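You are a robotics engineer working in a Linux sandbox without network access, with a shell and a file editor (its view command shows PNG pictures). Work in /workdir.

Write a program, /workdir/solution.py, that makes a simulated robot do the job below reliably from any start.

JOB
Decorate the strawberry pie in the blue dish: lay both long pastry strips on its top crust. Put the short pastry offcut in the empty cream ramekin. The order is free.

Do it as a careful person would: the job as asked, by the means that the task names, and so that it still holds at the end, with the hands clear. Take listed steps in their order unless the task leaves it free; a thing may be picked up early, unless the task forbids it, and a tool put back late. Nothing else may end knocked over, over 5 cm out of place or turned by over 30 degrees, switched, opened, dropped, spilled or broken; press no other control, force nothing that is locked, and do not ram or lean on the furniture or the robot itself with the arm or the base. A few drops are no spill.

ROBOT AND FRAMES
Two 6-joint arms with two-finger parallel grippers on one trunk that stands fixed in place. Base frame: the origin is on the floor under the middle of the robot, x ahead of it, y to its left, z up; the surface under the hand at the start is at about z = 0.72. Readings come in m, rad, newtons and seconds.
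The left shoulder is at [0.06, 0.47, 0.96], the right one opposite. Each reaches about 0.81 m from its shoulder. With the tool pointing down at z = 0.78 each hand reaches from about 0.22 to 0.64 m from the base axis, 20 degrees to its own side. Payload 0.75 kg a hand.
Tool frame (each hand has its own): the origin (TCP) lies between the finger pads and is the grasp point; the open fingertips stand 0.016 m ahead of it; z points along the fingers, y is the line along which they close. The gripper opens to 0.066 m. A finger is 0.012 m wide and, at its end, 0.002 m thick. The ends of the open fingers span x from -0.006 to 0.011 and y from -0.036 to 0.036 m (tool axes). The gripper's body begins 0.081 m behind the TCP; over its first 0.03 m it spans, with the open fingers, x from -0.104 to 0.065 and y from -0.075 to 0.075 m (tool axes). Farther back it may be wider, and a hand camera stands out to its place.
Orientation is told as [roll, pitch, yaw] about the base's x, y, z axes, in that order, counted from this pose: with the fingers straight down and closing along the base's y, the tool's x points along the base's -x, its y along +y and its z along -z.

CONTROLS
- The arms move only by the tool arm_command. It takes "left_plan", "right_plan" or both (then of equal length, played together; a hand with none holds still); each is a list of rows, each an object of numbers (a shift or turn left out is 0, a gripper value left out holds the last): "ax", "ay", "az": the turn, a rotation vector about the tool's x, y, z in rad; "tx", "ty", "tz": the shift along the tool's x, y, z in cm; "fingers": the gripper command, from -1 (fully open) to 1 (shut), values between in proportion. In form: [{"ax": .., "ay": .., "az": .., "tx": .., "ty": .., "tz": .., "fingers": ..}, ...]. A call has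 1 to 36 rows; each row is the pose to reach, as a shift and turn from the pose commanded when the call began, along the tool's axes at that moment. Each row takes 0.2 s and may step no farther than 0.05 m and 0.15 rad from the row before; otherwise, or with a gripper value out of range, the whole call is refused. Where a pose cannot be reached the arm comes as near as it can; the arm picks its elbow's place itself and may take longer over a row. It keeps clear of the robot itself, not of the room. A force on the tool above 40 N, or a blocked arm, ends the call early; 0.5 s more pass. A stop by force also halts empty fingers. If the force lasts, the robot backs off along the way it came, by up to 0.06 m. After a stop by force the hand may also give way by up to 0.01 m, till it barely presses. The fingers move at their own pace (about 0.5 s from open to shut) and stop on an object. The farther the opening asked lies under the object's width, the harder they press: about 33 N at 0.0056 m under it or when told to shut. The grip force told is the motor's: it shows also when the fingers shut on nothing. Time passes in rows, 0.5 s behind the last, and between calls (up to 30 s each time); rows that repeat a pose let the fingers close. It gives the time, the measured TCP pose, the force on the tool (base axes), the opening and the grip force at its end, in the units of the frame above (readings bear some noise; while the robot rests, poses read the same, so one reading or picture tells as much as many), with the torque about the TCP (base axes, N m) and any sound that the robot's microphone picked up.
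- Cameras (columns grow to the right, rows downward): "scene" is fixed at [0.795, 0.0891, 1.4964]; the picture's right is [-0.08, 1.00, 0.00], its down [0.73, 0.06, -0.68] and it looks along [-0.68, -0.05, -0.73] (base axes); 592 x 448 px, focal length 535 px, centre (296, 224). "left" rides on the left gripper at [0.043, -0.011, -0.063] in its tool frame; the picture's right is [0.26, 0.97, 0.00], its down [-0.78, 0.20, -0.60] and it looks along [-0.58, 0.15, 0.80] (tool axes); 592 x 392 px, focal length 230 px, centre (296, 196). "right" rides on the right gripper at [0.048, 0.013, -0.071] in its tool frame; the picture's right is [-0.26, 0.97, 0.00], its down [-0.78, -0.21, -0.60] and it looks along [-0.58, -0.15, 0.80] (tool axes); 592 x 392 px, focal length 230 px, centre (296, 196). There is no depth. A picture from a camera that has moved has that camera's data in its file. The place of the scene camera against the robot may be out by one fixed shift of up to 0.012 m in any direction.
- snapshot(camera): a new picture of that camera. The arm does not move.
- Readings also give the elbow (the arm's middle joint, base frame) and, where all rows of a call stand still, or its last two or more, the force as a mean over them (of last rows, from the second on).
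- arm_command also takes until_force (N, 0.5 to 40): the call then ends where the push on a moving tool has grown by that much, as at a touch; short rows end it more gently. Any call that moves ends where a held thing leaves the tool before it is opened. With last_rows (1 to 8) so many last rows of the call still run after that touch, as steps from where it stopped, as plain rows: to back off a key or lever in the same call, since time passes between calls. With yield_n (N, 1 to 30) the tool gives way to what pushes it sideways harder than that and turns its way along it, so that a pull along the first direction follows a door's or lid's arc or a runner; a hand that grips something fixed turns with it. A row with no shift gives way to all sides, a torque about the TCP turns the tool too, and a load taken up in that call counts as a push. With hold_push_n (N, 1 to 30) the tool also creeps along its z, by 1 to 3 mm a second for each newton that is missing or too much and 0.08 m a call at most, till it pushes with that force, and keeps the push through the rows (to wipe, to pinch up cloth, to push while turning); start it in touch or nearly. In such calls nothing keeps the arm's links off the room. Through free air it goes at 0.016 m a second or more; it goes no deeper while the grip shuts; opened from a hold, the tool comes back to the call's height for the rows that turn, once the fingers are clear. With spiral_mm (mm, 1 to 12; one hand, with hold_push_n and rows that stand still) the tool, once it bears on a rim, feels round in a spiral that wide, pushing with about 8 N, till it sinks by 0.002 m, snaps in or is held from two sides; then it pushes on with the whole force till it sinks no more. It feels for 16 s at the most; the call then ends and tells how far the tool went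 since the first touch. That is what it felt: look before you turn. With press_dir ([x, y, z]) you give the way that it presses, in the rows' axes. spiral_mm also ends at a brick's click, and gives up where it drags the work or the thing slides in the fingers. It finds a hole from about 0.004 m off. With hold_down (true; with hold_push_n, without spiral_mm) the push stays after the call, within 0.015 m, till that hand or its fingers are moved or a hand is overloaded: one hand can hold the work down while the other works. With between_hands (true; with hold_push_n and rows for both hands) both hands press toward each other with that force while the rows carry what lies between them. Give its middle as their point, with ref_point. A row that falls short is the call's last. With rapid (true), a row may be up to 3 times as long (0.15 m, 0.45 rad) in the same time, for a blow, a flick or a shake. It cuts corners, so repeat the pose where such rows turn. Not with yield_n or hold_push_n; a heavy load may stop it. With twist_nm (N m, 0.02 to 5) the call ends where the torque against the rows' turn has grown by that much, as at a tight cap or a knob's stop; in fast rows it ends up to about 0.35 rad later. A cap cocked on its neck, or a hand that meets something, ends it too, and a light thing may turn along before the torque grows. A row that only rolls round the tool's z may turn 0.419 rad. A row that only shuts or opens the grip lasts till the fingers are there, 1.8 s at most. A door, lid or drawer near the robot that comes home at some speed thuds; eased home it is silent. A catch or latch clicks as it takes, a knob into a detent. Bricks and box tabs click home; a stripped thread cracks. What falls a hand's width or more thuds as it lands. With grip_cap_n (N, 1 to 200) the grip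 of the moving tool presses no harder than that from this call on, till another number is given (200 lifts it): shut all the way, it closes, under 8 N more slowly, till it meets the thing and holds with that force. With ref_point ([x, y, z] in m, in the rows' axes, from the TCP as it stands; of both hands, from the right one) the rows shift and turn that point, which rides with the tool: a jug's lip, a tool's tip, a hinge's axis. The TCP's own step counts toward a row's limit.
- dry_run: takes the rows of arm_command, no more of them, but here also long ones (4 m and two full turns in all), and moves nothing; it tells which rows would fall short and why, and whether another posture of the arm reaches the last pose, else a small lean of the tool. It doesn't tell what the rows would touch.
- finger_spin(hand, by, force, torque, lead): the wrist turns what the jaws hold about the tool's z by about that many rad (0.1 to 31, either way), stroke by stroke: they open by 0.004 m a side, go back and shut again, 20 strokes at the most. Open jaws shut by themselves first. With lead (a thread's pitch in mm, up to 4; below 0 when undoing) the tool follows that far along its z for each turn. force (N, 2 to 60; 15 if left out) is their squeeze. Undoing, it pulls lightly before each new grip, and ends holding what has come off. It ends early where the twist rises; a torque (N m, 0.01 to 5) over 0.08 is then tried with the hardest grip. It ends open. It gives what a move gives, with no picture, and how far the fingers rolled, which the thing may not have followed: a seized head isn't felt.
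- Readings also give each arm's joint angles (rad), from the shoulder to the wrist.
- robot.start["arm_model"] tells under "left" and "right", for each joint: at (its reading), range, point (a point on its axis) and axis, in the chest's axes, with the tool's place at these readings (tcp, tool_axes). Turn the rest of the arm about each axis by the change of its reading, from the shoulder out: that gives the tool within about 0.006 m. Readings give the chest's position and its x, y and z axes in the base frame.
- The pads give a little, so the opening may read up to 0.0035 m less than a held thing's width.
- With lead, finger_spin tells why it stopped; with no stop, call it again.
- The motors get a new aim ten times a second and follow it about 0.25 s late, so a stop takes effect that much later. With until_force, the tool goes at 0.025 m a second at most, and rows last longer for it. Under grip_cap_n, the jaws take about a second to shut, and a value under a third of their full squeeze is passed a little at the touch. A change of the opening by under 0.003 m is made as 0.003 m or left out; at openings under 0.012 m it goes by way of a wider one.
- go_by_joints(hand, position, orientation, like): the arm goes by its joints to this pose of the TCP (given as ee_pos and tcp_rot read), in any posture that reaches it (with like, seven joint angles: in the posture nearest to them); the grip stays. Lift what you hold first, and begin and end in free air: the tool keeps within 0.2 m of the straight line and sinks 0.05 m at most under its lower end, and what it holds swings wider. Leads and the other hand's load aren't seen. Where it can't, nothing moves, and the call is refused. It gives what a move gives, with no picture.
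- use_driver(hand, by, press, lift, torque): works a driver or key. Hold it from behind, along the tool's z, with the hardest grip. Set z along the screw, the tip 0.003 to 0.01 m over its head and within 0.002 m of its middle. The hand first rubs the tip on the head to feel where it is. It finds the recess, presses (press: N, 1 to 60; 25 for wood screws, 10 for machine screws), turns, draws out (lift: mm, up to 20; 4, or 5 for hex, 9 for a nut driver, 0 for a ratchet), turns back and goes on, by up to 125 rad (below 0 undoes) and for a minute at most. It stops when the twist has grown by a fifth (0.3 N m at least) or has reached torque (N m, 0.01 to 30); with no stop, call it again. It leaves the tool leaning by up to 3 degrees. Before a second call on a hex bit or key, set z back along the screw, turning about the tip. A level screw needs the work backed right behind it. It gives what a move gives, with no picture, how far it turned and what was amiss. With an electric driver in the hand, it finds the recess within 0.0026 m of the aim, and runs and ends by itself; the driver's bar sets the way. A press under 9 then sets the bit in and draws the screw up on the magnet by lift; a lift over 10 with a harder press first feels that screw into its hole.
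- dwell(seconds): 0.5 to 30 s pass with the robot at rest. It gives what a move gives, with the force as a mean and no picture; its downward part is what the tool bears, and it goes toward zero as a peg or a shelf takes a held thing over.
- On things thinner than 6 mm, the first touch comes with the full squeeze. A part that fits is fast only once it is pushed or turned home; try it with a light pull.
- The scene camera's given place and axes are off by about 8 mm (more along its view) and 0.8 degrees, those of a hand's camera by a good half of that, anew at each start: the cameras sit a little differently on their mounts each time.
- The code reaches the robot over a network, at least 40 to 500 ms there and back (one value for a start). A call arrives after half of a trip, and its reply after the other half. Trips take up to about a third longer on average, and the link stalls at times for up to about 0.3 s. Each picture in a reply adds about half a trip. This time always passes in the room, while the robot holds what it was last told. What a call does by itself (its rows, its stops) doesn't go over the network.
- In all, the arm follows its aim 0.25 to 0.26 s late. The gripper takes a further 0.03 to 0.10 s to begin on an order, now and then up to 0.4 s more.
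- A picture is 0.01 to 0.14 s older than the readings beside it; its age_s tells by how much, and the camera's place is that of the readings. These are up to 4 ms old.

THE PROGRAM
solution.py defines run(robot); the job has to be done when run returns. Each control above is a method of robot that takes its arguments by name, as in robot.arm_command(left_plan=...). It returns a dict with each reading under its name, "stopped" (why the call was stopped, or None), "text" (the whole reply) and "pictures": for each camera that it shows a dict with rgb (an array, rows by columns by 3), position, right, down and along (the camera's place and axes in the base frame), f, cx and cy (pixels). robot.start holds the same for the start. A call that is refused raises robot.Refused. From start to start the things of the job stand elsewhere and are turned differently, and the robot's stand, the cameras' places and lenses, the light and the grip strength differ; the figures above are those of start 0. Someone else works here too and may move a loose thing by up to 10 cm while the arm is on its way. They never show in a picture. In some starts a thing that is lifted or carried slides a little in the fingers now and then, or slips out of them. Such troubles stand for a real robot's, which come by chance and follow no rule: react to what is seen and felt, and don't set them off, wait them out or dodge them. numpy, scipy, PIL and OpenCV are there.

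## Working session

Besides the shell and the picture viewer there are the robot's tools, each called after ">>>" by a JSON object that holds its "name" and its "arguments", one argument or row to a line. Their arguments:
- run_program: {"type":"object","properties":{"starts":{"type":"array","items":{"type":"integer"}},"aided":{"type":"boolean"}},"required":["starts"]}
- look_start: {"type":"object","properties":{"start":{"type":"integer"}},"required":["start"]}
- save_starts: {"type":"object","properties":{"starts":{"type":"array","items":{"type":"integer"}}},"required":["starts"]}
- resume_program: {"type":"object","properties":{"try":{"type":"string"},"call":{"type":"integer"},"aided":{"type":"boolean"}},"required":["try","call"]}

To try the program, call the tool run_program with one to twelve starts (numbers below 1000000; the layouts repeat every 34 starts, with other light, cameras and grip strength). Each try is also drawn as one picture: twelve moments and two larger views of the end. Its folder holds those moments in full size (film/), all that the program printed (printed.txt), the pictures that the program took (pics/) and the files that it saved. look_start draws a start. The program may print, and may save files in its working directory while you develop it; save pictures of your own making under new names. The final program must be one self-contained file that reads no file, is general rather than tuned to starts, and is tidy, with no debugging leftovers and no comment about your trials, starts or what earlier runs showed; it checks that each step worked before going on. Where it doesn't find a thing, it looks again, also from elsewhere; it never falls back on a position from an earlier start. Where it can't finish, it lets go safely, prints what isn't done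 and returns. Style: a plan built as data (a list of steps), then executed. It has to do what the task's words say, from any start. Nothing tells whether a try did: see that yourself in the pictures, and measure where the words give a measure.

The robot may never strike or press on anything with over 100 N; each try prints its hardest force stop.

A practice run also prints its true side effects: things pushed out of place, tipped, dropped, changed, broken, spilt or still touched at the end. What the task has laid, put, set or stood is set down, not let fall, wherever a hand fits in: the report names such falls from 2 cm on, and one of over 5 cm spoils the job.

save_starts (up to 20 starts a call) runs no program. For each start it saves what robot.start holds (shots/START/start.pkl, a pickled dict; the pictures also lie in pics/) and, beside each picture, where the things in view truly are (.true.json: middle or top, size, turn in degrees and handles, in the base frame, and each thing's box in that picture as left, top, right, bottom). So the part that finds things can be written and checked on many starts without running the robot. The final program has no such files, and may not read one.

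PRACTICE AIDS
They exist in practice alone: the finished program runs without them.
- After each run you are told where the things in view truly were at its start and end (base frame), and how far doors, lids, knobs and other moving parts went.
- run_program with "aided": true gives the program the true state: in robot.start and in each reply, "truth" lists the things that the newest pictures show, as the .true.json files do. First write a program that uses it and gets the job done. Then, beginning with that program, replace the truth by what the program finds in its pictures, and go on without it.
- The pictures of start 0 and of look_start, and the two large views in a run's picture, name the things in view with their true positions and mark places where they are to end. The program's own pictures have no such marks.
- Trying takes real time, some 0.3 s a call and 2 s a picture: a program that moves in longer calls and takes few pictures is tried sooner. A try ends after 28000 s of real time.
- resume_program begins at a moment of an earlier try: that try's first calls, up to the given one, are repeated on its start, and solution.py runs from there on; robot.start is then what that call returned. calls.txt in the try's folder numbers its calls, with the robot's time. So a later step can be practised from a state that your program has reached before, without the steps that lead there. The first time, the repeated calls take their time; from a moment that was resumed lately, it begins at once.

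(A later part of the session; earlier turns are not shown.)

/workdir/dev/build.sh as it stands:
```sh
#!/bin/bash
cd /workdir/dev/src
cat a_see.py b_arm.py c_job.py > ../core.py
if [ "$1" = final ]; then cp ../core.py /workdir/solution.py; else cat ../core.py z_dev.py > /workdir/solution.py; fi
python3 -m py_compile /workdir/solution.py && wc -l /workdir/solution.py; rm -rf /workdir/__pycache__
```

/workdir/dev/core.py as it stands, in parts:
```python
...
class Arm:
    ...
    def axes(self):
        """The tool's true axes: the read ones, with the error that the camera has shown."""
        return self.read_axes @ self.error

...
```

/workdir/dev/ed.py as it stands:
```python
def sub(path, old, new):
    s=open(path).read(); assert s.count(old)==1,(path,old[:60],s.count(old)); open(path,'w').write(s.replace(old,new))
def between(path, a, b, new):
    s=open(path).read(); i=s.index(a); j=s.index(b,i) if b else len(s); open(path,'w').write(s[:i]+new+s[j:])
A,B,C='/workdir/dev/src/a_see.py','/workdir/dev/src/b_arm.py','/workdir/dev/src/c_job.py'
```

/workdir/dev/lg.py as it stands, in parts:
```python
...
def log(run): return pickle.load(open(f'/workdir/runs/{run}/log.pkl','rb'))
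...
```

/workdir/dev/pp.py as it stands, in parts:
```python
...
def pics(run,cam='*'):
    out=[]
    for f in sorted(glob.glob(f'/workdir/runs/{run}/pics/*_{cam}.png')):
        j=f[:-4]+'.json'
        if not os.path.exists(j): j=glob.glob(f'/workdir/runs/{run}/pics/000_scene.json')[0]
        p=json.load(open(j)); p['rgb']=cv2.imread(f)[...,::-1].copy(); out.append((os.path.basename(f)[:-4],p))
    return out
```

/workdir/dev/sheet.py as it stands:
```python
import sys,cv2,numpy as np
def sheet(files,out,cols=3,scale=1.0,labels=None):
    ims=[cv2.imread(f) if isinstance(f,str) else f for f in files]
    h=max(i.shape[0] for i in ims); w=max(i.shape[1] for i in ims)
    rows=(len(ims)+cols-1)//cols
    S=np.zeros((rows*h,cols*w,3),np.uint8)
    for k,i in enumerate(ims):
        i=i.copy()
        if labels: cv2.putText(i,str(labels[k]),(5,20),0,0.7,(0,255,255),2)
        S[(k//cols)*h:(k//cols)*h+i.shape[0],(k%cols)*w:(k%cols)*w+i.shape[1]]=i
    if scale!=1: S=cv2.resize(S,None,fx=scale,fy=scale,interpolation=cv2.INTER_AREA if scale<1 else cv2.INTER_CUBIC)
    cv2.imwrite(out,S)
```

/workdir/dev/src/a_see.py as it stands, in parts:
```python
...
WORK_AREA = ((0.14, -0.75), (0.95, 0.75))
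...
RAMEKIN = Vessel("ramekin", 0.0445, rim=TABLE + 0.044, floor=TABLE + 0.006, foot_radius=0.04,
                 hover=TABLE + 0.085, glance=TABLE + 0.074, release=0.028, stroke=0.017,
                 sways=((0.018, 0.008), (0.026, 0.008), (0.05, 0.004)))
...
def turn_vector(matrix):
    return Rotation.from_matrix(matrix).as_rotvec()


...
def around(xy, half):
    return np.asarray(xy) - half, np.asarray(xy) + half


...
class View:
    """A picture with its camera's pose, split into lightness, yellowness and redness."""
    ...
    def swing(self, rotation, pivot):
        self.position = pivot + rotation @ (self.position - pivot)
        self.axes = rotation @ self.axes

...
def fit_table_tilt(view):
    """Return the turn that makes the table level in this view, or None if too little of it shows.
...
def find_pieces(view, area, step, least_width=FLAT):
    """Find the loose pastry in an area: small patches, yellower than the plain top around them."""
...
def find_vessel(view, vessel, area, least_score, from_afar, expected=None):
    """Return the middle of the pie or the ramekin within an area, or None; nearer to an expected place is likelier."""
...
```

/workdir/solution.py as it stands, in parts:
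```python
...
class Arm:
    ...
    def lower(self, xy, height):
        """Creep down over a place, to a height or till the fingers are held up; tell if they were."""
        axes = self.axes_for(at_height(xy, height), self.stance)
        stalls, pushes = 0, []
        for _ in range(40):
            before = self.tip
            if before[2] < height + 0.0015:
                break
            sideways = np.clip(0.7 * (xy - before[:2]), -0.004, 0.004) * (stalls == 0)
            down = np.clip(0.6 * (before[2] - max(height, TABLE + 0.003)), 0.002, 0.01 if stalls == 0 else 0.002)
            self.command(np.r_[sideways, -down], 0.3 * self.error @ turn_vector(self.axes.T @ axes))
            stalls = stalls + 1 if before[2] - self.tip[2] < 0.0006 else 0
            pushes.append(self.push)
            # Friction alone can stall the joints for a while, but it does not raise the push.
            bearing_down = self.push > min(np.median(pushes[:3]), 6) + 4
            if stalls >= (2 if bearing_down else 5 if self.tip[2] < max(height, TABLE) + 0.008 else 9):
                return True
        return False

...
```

```bash
cd /workdir && cat > dev/lowers2.py <<'E'
import sys,glob
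sys.path.insert(0,'/workdir/dev')
from lg import *
import core
out=[]
for d in sorted(glob.glob('/workdir/runs/08[0-6]_start*')+glob.glob('/workdir/runs/07[4-9]_start*')):
    try: L=log(d.split('/')[-1])
    except Exception as e: continue
    def z(i,h):
        r=L[i][2]; A=core.Rotation.from_euler('xyz',r[h+'_tcp_rot']).as_matrix()@core.POINTING_DOWN
        return round(float((np.array(r[h+'_ee_pos'])+A@core.TIP)[2]-.72)*1000,1), round(r[h+'_wrist_force'][2])
    for i,(n,k,r) in enumerate(L):
        if n=='arm_command' and k['tag'].split('/')[-2:][0]=='straddle' and k['tag'].endswith('play'):
            h='left' if 'left_plan' in k else 'right'
            j=i+1
            while j<len(L) and 'squeeze' not in L[j][1]['tag']: j+=1
            if j+4<len(L): out.append((d.split('/')[-1],i,[z(i-3,h) if L[i-3][0]=='arm_command' else None,z(i-2,h),z(i-1,h)],z(i,h),z(j+4,h)))
print(len(out))
for o in out:
    if o[2][2][1]>15: print(o)
print(np.percentile([o[4][0]-o[2][2][0] for o in out if o[2][2][1]<=15],[5,25,50,75,95]))
E
python3 dev/lowers2.py
```

```text
131
('074_start212', 20, [(0.5, 6), (0.4, 21), (0.5, 33)], (0.6, 10), (0.7, 5))
('074_start212', 69, [(0.3, 6), (0.2, 13), (0.1, 19)], (0.2, 9), (0.3, 6))
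('074_start212', 123, [(1.0, 7), (0.9, 10), (0.8, 16)], (0.9, 6), (1.2, 2))
('074_start212', 191, [(1.0, 12), (0.9, 13), (0.9, 20)], (0.9, 9), (0.7, 10))
('074_start220', 18, [(4.7, 14), (4.7, 21), (4.7, 30)], (4.6, 17), (4.4, 13))
('074_start220', 242, [(4.5, 5), (4.3, 12), (4.3, 18)], (4.3, 5), (4.5, 4))
('074_start220', 327, [(4.6, 10), (4.5, 15), (4.5, 25)], (4.5, 9), (4.5, 9))
('074_start220', 393, [(4.4, 14), (4.4, 23), (4.4, 26)], (4.4, 14), (4.4, 13))
('074_start220', 503, [(4.3, 13), (4.3, 16), (4.3, 21)], (4.3, 12), (4.3, 10))
('074_start220', 557, [(4.0, 12), (4.0, 17), (4.0, 22)], (3.9, 11), (4.0, 10))
('074_start220', 589, [(5.0, 6), (4.5, 15), (4.5, 20)], (4.4, 8), (4.3, 5))
('074_start220', 654, [(4.6, 9), (4.5, 18), (4.5, 24)], (4.5, 10), (4.4, 7))
('077_start229', 134, [(-0.9, 9), (-0.9, 14), (-0.9, 18)], (-1.0, 10), (-1.0, 10))
('077_start230', 129, [(-1.0, 10), (-1.0, 16), (-1.0, 21)], (-1.0, 11), (-1.1, 12))
('086_start246', 118, [(1.3, 9), (1.2, 15), (1.1, 22)], (1.3, 6), (1.3, 4))
('086_start246', 172, [(0.3, 15), (0.2, 27), (0.2, 28)], (0.3, 8), (0.4, 7))
('086_start246', 221, [(0.4, 9), (0.1, 25), (0.0, 32)], (0.2, 11), (0.2, 9))
('086_start247', 18, [(-1.3, 9), (-1.3, 13), (-1.4, 17)], (-1.4, 10), (-1.4, 10))
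[-0.24 -0.1   0.    0.1   0.3 ]
```

```bash
cd /workdir && cp -r dev/src dev/src_v10 && python3 - <<'E'
import sys; sys.path.insert(0,'dev')
from ed import *
sub(B,"""            pushes.append(self.push)
            # Friction alone""","""            pushes.append(self.push)
            if self.push > max(np.median(pushes[:3]), 6) + 11:  # a folded arm is stiff, so its push rises fast
                return True
            # Friction alone""")
E
dev/build.sh final; awk 'length>120' solution.py; python3 -m pyflakes solution.py 2>&1 | head
```

```text
1248 /workdir/solution.py
python3.13: No module named pyflakes
```

>>> {"name": "run_program", "arguments": {
  "starts": [248,249,250,251,252,253,254,255,256,257,258,259]
}}

```text
start 248: the program ran to its end; ended at 245 s after 184 calls; force stops 0; side effects: none; picture: runs/087_start248/film.png
truly, at the start (base frame, m): pastry offcut middle [0.742, 0.006, 0.722]; ramekin middle [0.723, -0.199, 0.743], turned 124.0 degrees; pastry strip middle [0.651, 0.055, 0.722]; strawberry pie middle [0.449, 0.289, 0.753]; pastry strip middle [0.717, 0.13, 0.722]; pie dish middle [0.451, 0.287, 0.751], turned 45.0 degrees; baking sheet middle [0.467, 0.297, 0.729], turned 45.0 degrees
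truly, at the end (base frame, m): pastry offcut middle [0.742, 0.006, 0.722]; ramekin middle [0.723, -0.199, 0.743], turned 124.0 degrees; pastry strip middle [0.434, 0.258, 0.782]; strawberry pie middle [0.449, 0.289, 0.753]; pastry strip middle [0.717, 0.13, 0.722]; pie dish middle [0.451, 0.287, 0.751], turned 45.0 degrees
Setback: the strip is out of the left hand's reach.
Setback: the strip does not show at the pie.
Setback: the strip is out of the left hand's reach.
Setback: the strip is out of the left hand's reach.
Setback: the strip is out of the left hand's reach.
Setback: the strip is out of the left hand's reach.
Setback: the strip is out of the left hand's reach.
Setback: the strip is out of the left hand's reach.
Not done: 1 of 1 offcut(s) not seen to lie at the ramekin.
Not done: 1 of 2 strip(s) not seen to lie at the pie.

start 249: the program ran to its end; ended at 247 s after 221 calls; force stops 0; side effects: none; picture: runs/087_start249/film.png
truly, at the start (base frame, m): pastry offcut middle [0.379, -0.07, 0.722]; ramekin middle [0.256, -0.147, 0.743], turned -174.0 degrees; pastry strip middle [0.349, 0.028, 0.722]; strawberry pie middle [0.372, 0.337, 0.753]; pastry strip middle [0.449, 0.035, 0.722]; pie dish middle [0.372, 0.334, 0.751], turned 0.0 degrees; baking sheet middle [0.39, 0.33, 0.729], turned 0.0 degrees
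truly, at the end (base frame, m): pastry offcut middle [0.256, -0.149, 0.73]; ramekin middle [0.256, -0.147, 0.743], turned -174.0 degrees; pastry strip middle [0.342, 0.319, 0.781]; strawberry pie middle [0.372, 0.337, 0.753]; pastry strip middle [0.439, 0.342, 0.778]; pie dish middle [0.372, 0.334, 0.751], turned 0.0 degrees; baking sheet middle [0.39, 0.33, 0.729], turned 0.0 degrees

start 250: the program ran to its end; ended at 209 s after 162 calls; force stops 0; side effects: none; picture: runs/087_start250/film.png
truly, at the start (base frame, m): pastry offcut middle [0.379, -0.07, 0.722]; ramekin middle [0.381, -0.213, 0.743], turned 15.0 degrees; pastry strip middle [0.349, 0.028, 0.722]; strawberry pie middle [0.372, 0.337, 0.753]; pastry strip middle [0.449, 0.035, 0.722]; pie dish middle [0.372, 0.334, 0.751], turned 0.0 degrees; baking sheet middle [0.39, 0.33, 0.729], turned 0.0 degrees
truly, at the end (base frame, m): pastry offcut middle [0.386, -0.212, 0.73]; ramekin middle [0.381, -0.213, 0.743], turned 15.0 degrees; strawberry pie middle [0.372, 0.337, 0.753]; pastry strip middle [0.408, 0.347, 0.779]; pie dish middle [0.372, 0.334, 0.751], turned 0.0 degrees; baking sheet middle [0.39, 0.33, 0.729], turned 0.0 degrees
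Not done: 1 of 1 offcut(s) not seen to lie at the ramekin.

start 251: the program ran to its end; ended at 470 s after 370 calls; force stops 0; side effects: none; picture: runs/087_start251/film.png
truly, at the start (base frame, m): pastry offcut middle [0.671, 0.077, 0.722]; ramekin middle [0.647, -0.142, 0.743], turned -91.0 degrees; pastry strip middle [0.581, 0.126, 0.722]; strawberry pie middle [0.378, 0.36, 0.753]; pastry strip middle [0.646, 0.201, 0.722]; pie dish middle [0.38, 0.358, 0.751], turned 45.0 degrees; baking sheet middle [0.396, 0.368, 0.729], turned 45.0 degrees
truly, at the end (base frame, m): pastry offcut middle [0.455, 0.018, 0.723]; ramekin middle [0.7, -0.099, 0.743], turned -89.0 degrees; pastry strip middle [0.357, 0.332, 0.783]; strawberry pie middle [0.378, 0.36, 0.753]; pastry strip middle [0.424, 0.379, 0.781]; pie dish middle [0.38, 0.358, 0.751], turned 45.0 degrees; baking sheet middle [0.396, 0.368, 0.729], turned 45.0 degrees
Setback: the right hand does not reach [ 0.74 -0.11  0.73].
Setback: the right hand does not reach [ 0.73 -0.11  0.73].
Setback: the right hand does not reach [ 0.73 -0.1   0.73].
Not done: 1 of 1 offcut(s) not seen to lie at the ramekin.

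start 252: the program ran to its end; ended at 225 s after 170 calls; force stops 0; side effects: none; picture: runs/087_start252/film.png
truly, at the start (base frame, m): pastry offcut middle [0.379, -0.07, 0.722]; ramekin middle [0.341, -0.19, 0.743], turned 71.0 degrees; pastry strip middle [0.349, 0.028, 0.722]; strawberry pie middle [0.372, 0.337, 0.753]; pastry strip middle [0.449, 0.035, 0.722]; pie dish middle [0.372, 0.334, 0.751], turned 0.0 degrees; baking sheet middle [0.39, 0.33, 0.729], turned 0.0 degrees
truly, at the end (base frame, m): pastry offcut middle [0.32, -0.196, 0.732]; ramekin middle [0.341, -0.19, 0.743], turned 71.0 degrees; pastry strip middle [0.344, 0.311, 0.782]; strawberry pie middle [0.372, 0.337, 0.753]; pastry strip middle [0.415, 0.343, 0.778]; pie dish middle [0.372, 0.334, 0.751], turned 0.0 degrees; baking sheet middle [0.39, 0.33, 0.729], turned 0.0 degrees

start 253: the program ran to its end; ended at 242 s after 175 calls; force stops 0; side effects: none; picture: runs/087_start253/film.png
truly, at the start (base frame, m): pastry offcut middle [0.379, -0.07, 0.722]; ramekin middle [0.351, -0.195, 0.743], turned 145.0 degrees; pastry strip middle [0.349, 0.028, 0.722]; strawberry pie middle [0.372, 0.337, 0.753]; pastry strip middle [0.449, 0.035, 0.722]; pie dish middle [0.372, 0.334, 0.751], turned 0.0 degrees; baking sheet middle [0.39, 0.33, 0.729], turned 0.0 degrees
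truly, at the end (base frame, m): pastry offcut middle [0.347, -0.137, 0.73]; ramekin middle [0.345, -0.14, 0.743], turned 144.0 degrees; pastry strip middle [0.342, 0.313, 0.781]; strawberry pie middle [0.372, 0.337, 0.753]; pastry strip middle [0.454, 0.333, 0.777]; pie dish middle [0.372, 0.334, 0.751], turned 0.0 degrees; baking sheet middle [0.39, 0.33, 0.729], turned 0.0 degrees

start 254: the program ran to its end; ended at 208 s after 166 calls; force stops 0; side effects: none; picture: runs/087_start254/film.png
truly, at the start (base frame, m): pastry offcut middle [0.379, -0.02, 0.722]; ramekin middle [0.237, -0.075, 0.743], turned 63.0 degrees; pastry strip middle [0.349, 0.078, 0.722]; strawberry pie middle [0.372, 0.387, 0.753]; pastry strip middle [0.449, 0.085, 0.722]; pie dish middle [0.372, 0.384, 0.751], turned 0.0 degrees; baking sheet middle [0.39, 0.38, 0.729], turned 0.0 degrees
truly, at the end (base frame, m): pastry offcut middle [0.244, -0.069, 0.73]; ramekin middle [0.24, -0.076, 0.743], turned 63.0 degrees; pastry strip middle [0.343, 0.361, 0.782]; strawberry pie middle [0.372, 0.387, 0.753]; pastry strip middle [0.412, 0.39, 0.778]; pie dish middle [0.372, 0.384, 0.751], turned 0.0 degrees; baking sheet middle [0.39, 0.38, 0.729], turned 0.0 degrees

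start 255: the program ran to its end; ended at 385 s after 319 calls; force stops 0; side effects: none; picture: runs/087_start255/film.png
truly, at the start (base frame, m): pastry offcut middle [0.671, 0.077, 0.722]; ramekin middle [0.57, -0.103, 0.743], turned -26.0 degrees; pastry strip middle [0.581, 0.125, 0.722]; strawberry pie middle [0.378, 0.36, 0.753]; pastry strip middle [0.646, 0.201, 0.722]; pie dish middle [0.38, 0.358, 0.751], turned 45.0 degrees; baking sheet middle [0.396, 0.368, 0.729], turned 45.0 degrees
truly, at the end (base frame, m): pastry offcut middle [0.559, -0.088, 0.732]; ramekin middle [0.564, -0.107, 0.743], turned -25.0 degrees; pastry strip middle [0.365, 0.336, 0.78]; strawberry pie middle [0.378, 0.36, 0.753]; pastry strip middle [0.424, 0.429, 0.777]; pie dish middle [0.38, 0.358, 0.751], turned 45.0 degrees; baking sheet middle [0.396, 0.368, 0.729], turned 45.0 degrees
Setback: the offcut did not come up.
Setback: the offcut did not come up.

start 256: the program ran to its end; ended at 264 s after 229 calls; force stops 0; side effects: none; picture: runs/087_start256/film.png
truly, at the start (base frame, m): pastry offcut middle [0.671, 0.077, 0.722]; ramekin middle [0.624, -0.102, 0.743], turned -125.0 degrees; pastry strip middle [0.581, 0.125, 0.722]; strawberry pie middle [0.378, 0.36, 0.753]; pastry strip middle [0.646, 0.201, 0.722]; pie dish middle [0.38, 0.358, 0.751], turned 45.0 degrees; baking sheet middle [0.396, 0.368, 0.729], turned 45.0 degrees
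truly, at the end (base frame, m): pastry offcut middle [0.615, -0.106, 0.731]; ramekin middle [0.614, -0.109, 0.743], turned -124.0 degrees; pastry strip middle [0.353, 0.323, 0.781]; strawberry pie middle [0.378, 0.36, 0.753]; pastry strip middle [0.409, 0.367, 0.781]; pie dish middle [0.38, 0.358, 0.751], turned 45.0 degrees; baking sheet middle [0.396, 0.368, 0.729], turned 45.0 degrees

start 257: the program ran to its end; ended at 221 s after 190 calls; force stops 0; side effects: none; picture: runs/087_start257/film.png
truly, at the start (base frame, m): pastry offcut middle [0.379, -0.07, 0.722]; ramekin middle [0.268, -0.244, 0.743], turned 15.0 degrees; pastry strip middle [0.349, 0.028, 0.722]; strawberry pie middle [0.372, 0.337, 0.753]; pastry strip middle [0.449, 0.035, 0.722]; pie dish middle [0.372, 0.334, 0.751], turned 0.0 degrees; baking sheet middle [0.39, 0.33, 0.729], turned 0.0 degrees
truly, at the end (base frame, m): pastry offcut middle [0.265, -0.254, 0.73]; ramekin middle [0.268, -0.244, 0.743], turned 15.0 degrees; pastry strip middle [0.346, 0.312, 0.782]; strawberry pie middle [0.372, 0.337, 0.753]; pastry strip middle [0.419, 0.339, 0.778]; pie dish middle [0.372, 0.334, 0.751], turned 0.0 degrees; baking sheet middle [0.39, 0.33, 0.729], turned 0.0 degrees

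start 258: the program ran to its end; ended at 325 s after 241 calls; force stops 0; side effects: none; picture: runs/087_start258/film.png
truly, at the start (base frame, m): pastry offcut middle [0.379, -0.07, 0.722]; ramekin middle [0.286, -0.161, 0.743], turned -35.0 degrees; pastry strip middle [0.349, 0.028, 0.722]; strawberry pie middle [0.372, 0.337, 0.753]; pastry strip middle [0.449, 0.035, 0.722]; pie dish middle [0.372, 0.334, 0.751], turned 0.0 degrees; baking sheet middle [0.39, 0.33, 0.729], turned 0.0 degrees
truly, at the end (base frame, m): pastry offcut middle [0.24, -0.225, 0.73]; ramekin middle [0.24, -0.222, 0.743], turned -39.0 degrees; pastry strip middle [0.337, 0.314, 0.782]; strawberry pie middle [0.372, 0.337, 0.753]; pastry strip middle [0.414, 0.338, 0.779]; pie dish middle [0.372, 0.334, 0.751], turned 0.0 degrees; baking sheet middle [0.39, 0.33, 0.729], turned 0.0 degrees
Setback: the ramekin is not where it was.

start 259: the program ran to its end; ended at 200 s after 147 calls; force stops 0; side effects: none; picture: runs/087_start259/film.png
truly, at the start (base frame, m): pastry offcut middle [0.379, -0.07, 0.722]; ramekin middle [0.352, -0.236, 0.743], turned -68.0 degrees; pastry strip middle [0.349, 0.028, 0.722]; strawberry pie middle [0.372, 0.337, 0.753]; pastry strip middle [0.449, 0.035, 0.722]; pie dish middle [0.372, 0.334, 0.751], turned 0.0 degrees; baking sheet middle [0.39, 0.33, 0.729], turned 0.0 degrees
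truly, at the end (base frame, m): pastry offcut middle [0.349, -0.237, 0.73]; ramekin middle [0.352, -0.236, 0.743], turned -68.0 degrees; pastry strip middle [0.341, 0.315, 0.784]; strawberry pie middle [0.372, 0.337, 0.753]; pastry strip middle [0.415, 0.341, 0.78]; pie dish middle [0.372, 0.334, 0.751], turned 0.0 degrees; baking sheet middle [0.39, 0.33, 0.729], turned 0.0 degrees
```

View /workdir/runs/087_start250/film.png

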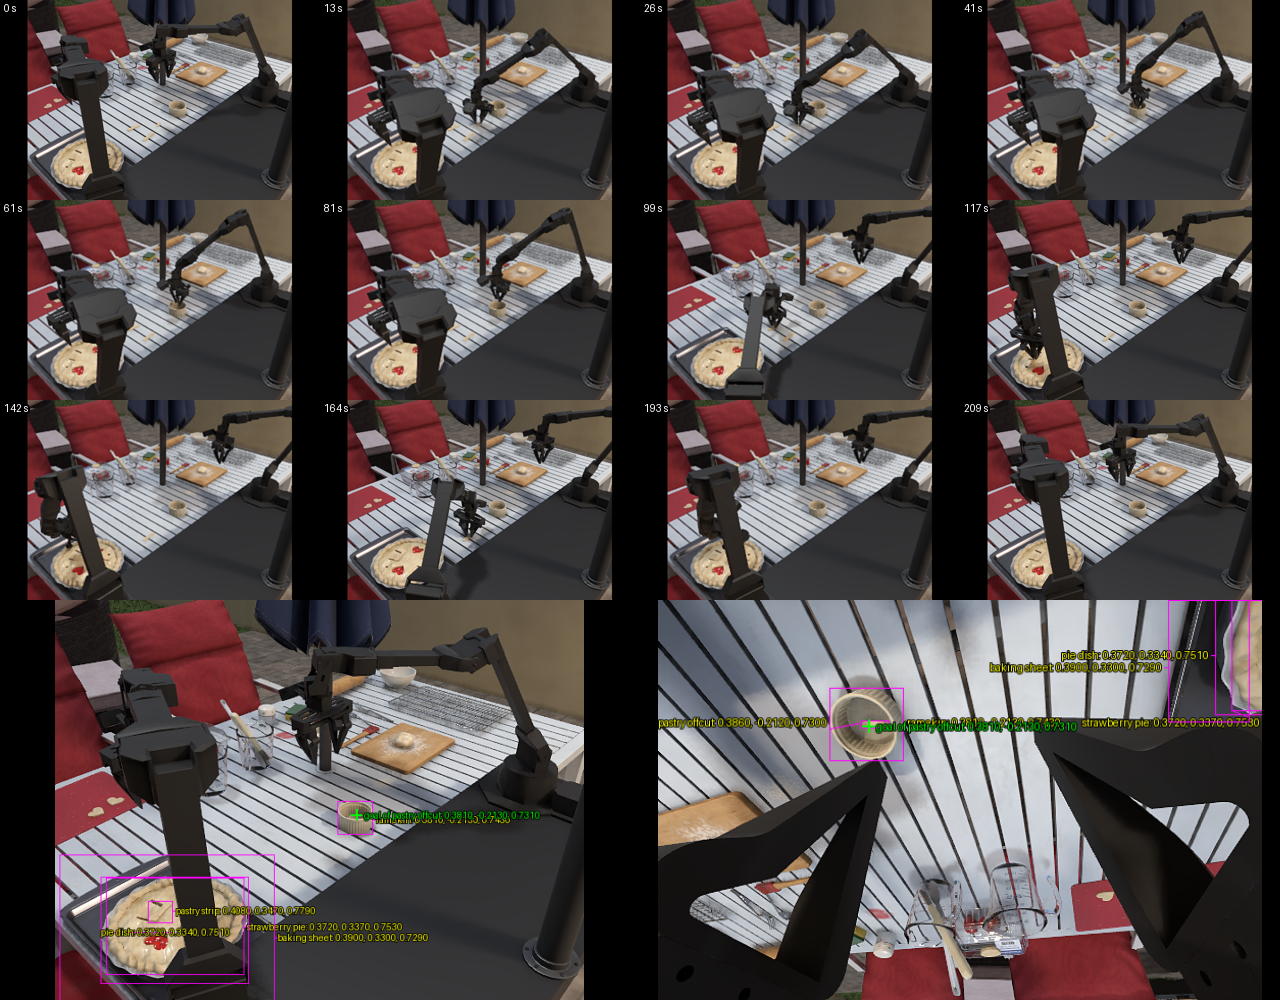

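View /workdir/runs/087_start248/film.png

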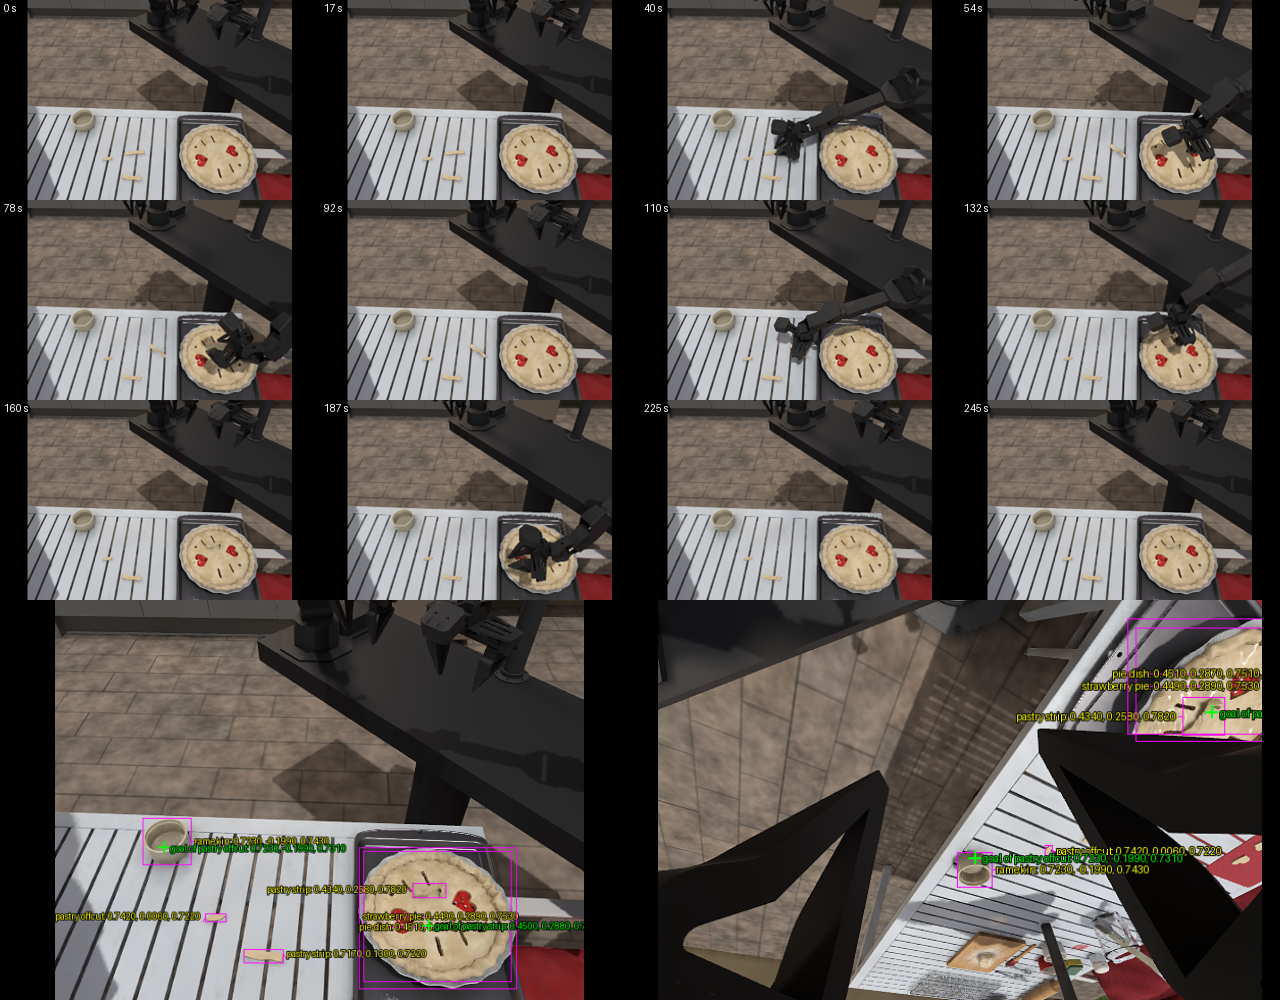

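```bash
cd /workdir && cat dev/pp.py; ls runs/087_start250/pics/*.png | tail -22 | xargs -n1 basename | tr '\n' ' '; python3 - <<'E'
import glob,cv2,sys
sys.path.insert(0,'dev')
from sheet import sheet
fs=sorted(glob.glob('runs/087_start250/pics/*scene.png'))
ims=[cv2.imread(f) for f in (fs[0],fs[-1])]
sheet(ims,'dev/view/a.png',2,1.3,['first','last'])
E
```

```text
import sys,glob,json,os; sys.path.insert(0,'/workdir/dev')
from core import *
from sheet import sheet
def pics(run,cam='*'):
    out=[]
    for f in sorted(glob.glob(f'/workdir/runs/{run}/pics/*_{cam}.png')):
        j=f[:-4]+'.json'
        if not os.path.exists(j): j=glob.glob(f'/workdir/runs/{run}/pics/000_scene.json')[0]
        p=json.load(open(j)); p['rgb']=cv2.imread(f)[...,::-1].copy(); out.append((os.path.basename(f)[:-4],p))
    return out
072_right.png 074_right.png 075_right.png 082_left.png 085_left.png 087_left.png 098_scene.png 106_scene.png 107_left.png 125_left.png 128_left.png 132_scene.png 135_left.png 137_left.png 139_left.png 149_scene.png 156_scene.png 157_left.png 175_left.png 177_left.png 181_scene.png 184_scene.png 
```

View /workdir/dev/view/a.png

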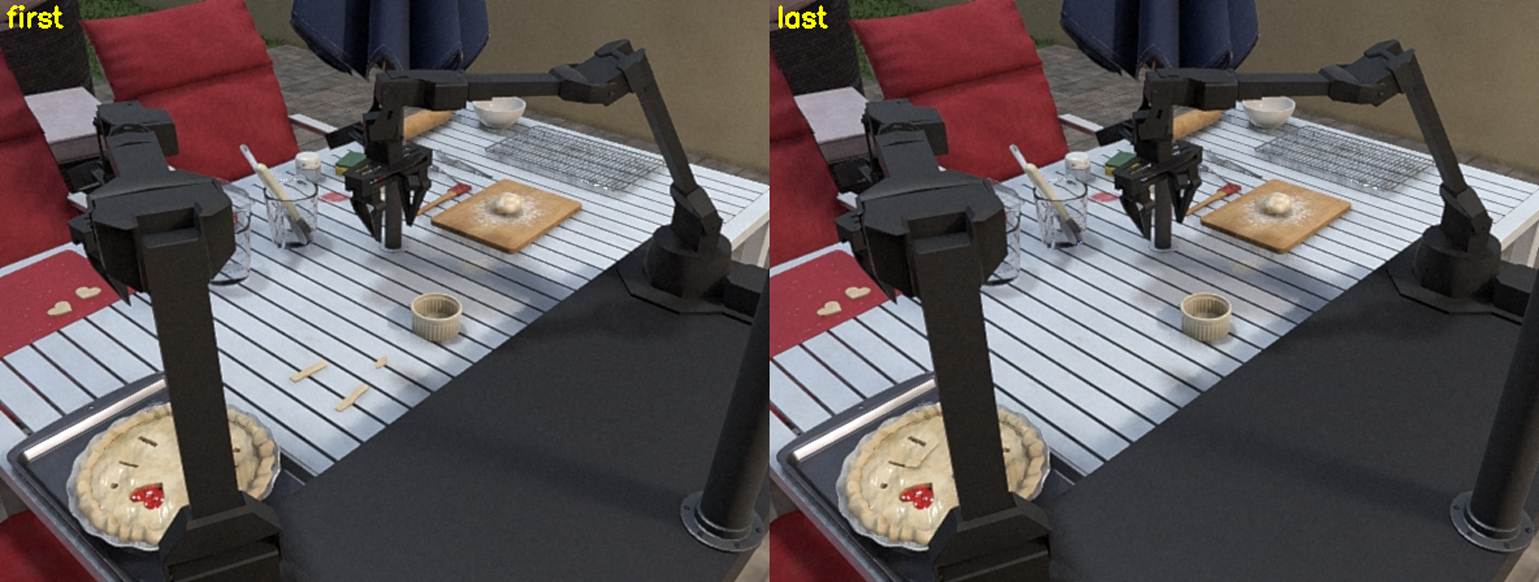

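```bash
cd /workdir && python3 - <<'E'
import glob,cv2,sys
sys.path.insert(0,'dev')
from pp import *
np.set_printoptions(precision=3,suppress=True)
P=dict(pics('087_start250'))
for n in ('000_scene','184_scene'):
    v=View(P[n])
    print(n,[(p.xy,round(p.area*1e6),p.clear) for p in find_pieces(v,WORK_AREA,0.001)])
sheet([P[n]['rgb'][...,::-1] for n in ('107_left','157_left','175_left','177_left','075_right','181_scene')],'dev/view/a.png',3,0.9,['107','157','175','177','075','181'])
E
```

```text
000_scene [(array([0.331, 0.055]), 1182, np.True_), (array([ 0.361, -0.042]), 404, np.True_), (array([0.43 , 0.058]), 1155, np.True_)]
184_scene [(array([ 0.936, -0.587]), 505, np.True_)]
```

View /workdir/dev/view/a.png

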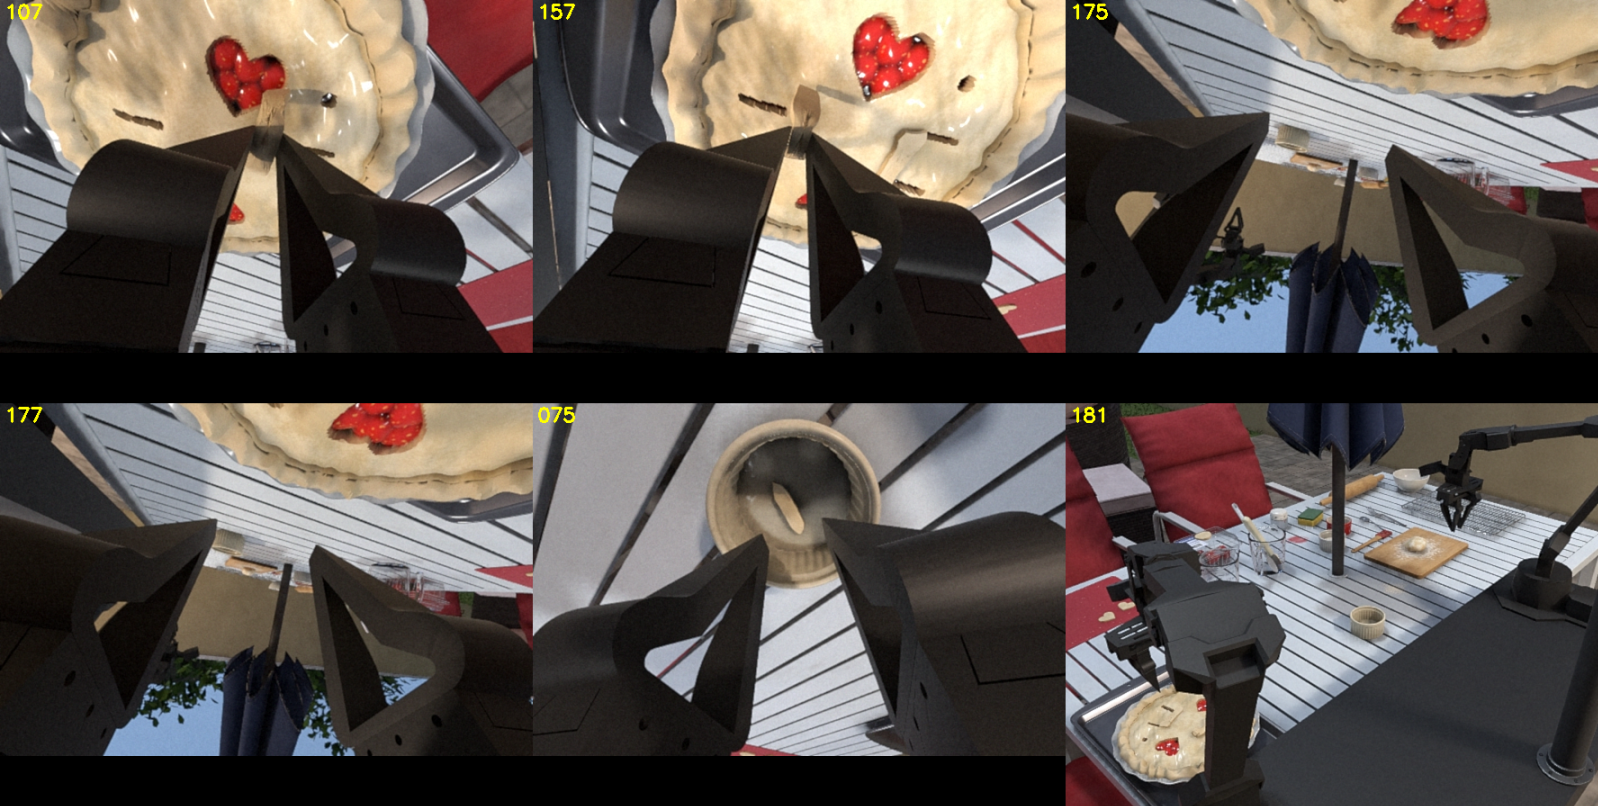

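View /workdir/runs/087_start251/film.png

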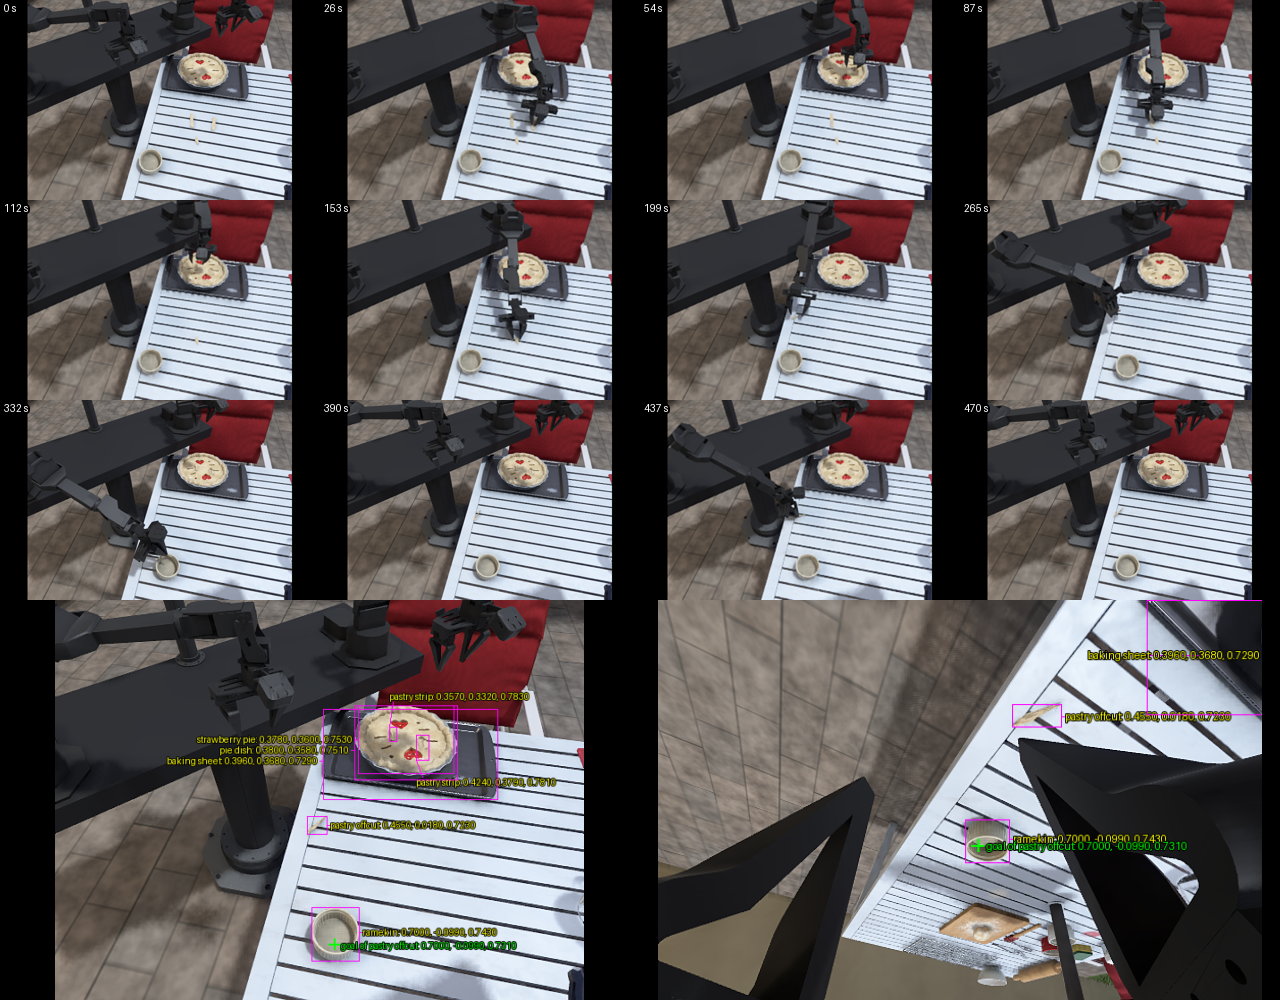

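```bash
cd /workdir && ls runs/087_start251/pics/*.png | xargs -n1 basename | tr '\n' ' ' | sed 's/.png//g'; echo; sed -n '1,3p' runs/087_start251/calls.txt | cut -c1-250; wc -l runs/087_start251/calls.txt
```

```text
000_left 000_right 000_scene 001_scene 006_left 010_left 012_left 021_scene 029_left 039_scene 040_left 060_left 062_left 067_scene 070_left 074_left 076_left 088_scene 096_scene 097_left 115_left 118_left 122_scene 125_left 127_left 130_left 150_scene 158_scene 159_left 176_left 178_left 194_right 197_right 199_right 205_scene 212_right 220_right 227_scene 228_right 233_right 242_right 248_right 264_right 266_right 271_scene 275_right 277_right 280_right 288_scene 295_scene 296_right 303_right 309_right 335_right 337_right 343_scene 347_right 349_right 351_right 356_scene 363_scene 364_right 371_right 374_right 398_right 400_right 408_scene 
1 0.5 s snapshot
2 5.6 s arm_command
3 8.2 s arm_command
370 runs/087_start251/calls.txt
```

```bash
cd /workdir && python3 - <<'E'
import glob,cv2,sys
sys.path.insert(0,'dev')
from pp import *
np.set_printoptions(precision=3,suppress=True)
P=dict(pics('087_start251'))
for n in ('001_scene','205_scene','227_scene','194_right','212_right','220_right','228_right','233_right','296_right','303_right','364_right','408_scene'):
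    v=View(P[n])
    t=fit_table_tilt(v) if 'right' in n else None
    a=find_vessel(v,RAMEKIN,around([.7,-.1],.14),.45,False)
    b=None
    if t is not None:
        v.swing(t,v.position+0.085*v.axes[:,2]); b=find_vessel(v,RAMEKIN,around([.7,-.1],.14),.45,False)
    print(n,v.position,a,None if t is None else np.degrees(turn_vector(t)),b)
sheet([P[n]['rgb'][...,::-1] for n in ('212_right','220_right','228_right','233_right','296_right','364_right')],'dev/view/a.png',3,0.9,['212','220','228','233','296','364'])
E
```

```text
001_scene [ 0.9   -0.265  1.502] [ 0.638 -0.135] None None
205_scene [ 0.9   -0.265  1.502] [ 0.638 -0.135] None None
227_scene [ 0.9   -0.265  1.502] [ 0.686 -0.096] None None
194_right [ 0.407 -0.081  0.904] [ 0.642 -0.136] [-4.298 -0.484  0.   ] [ 0.655 -0.142]
212_right [ 0.439 -0.068  0.795] None None None
220_right [ 0.439 -0.067  0.795] None None None
228_right [ 0.579 -0.179  0.859] [ 0.71  -0.105] [-3.717  1.211  0.   ] [ 0.71  -0.108]
233_right [ 0.619 -0.14   0.823] [ 0.744 -0.097] [-3.269  1.294  0.   ] [ 0.739 -0.112]
296_right [ 0.597 -0.137  0.838] [ 0.733 -0.112] [-3.422  1.458  0.   ] [ 0.729 -0.117]
303_right [ 0.487 -0.068  0.797] None None None
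364_right [ 0.599 -0.127  0.833] [ 0.735 -0.102] [-3.724  0.72   0.   ] [ 0.733 -0.112]
408_scene [ 0.9   -0.265  1.502] [ 0.691 -0.091] None None
```

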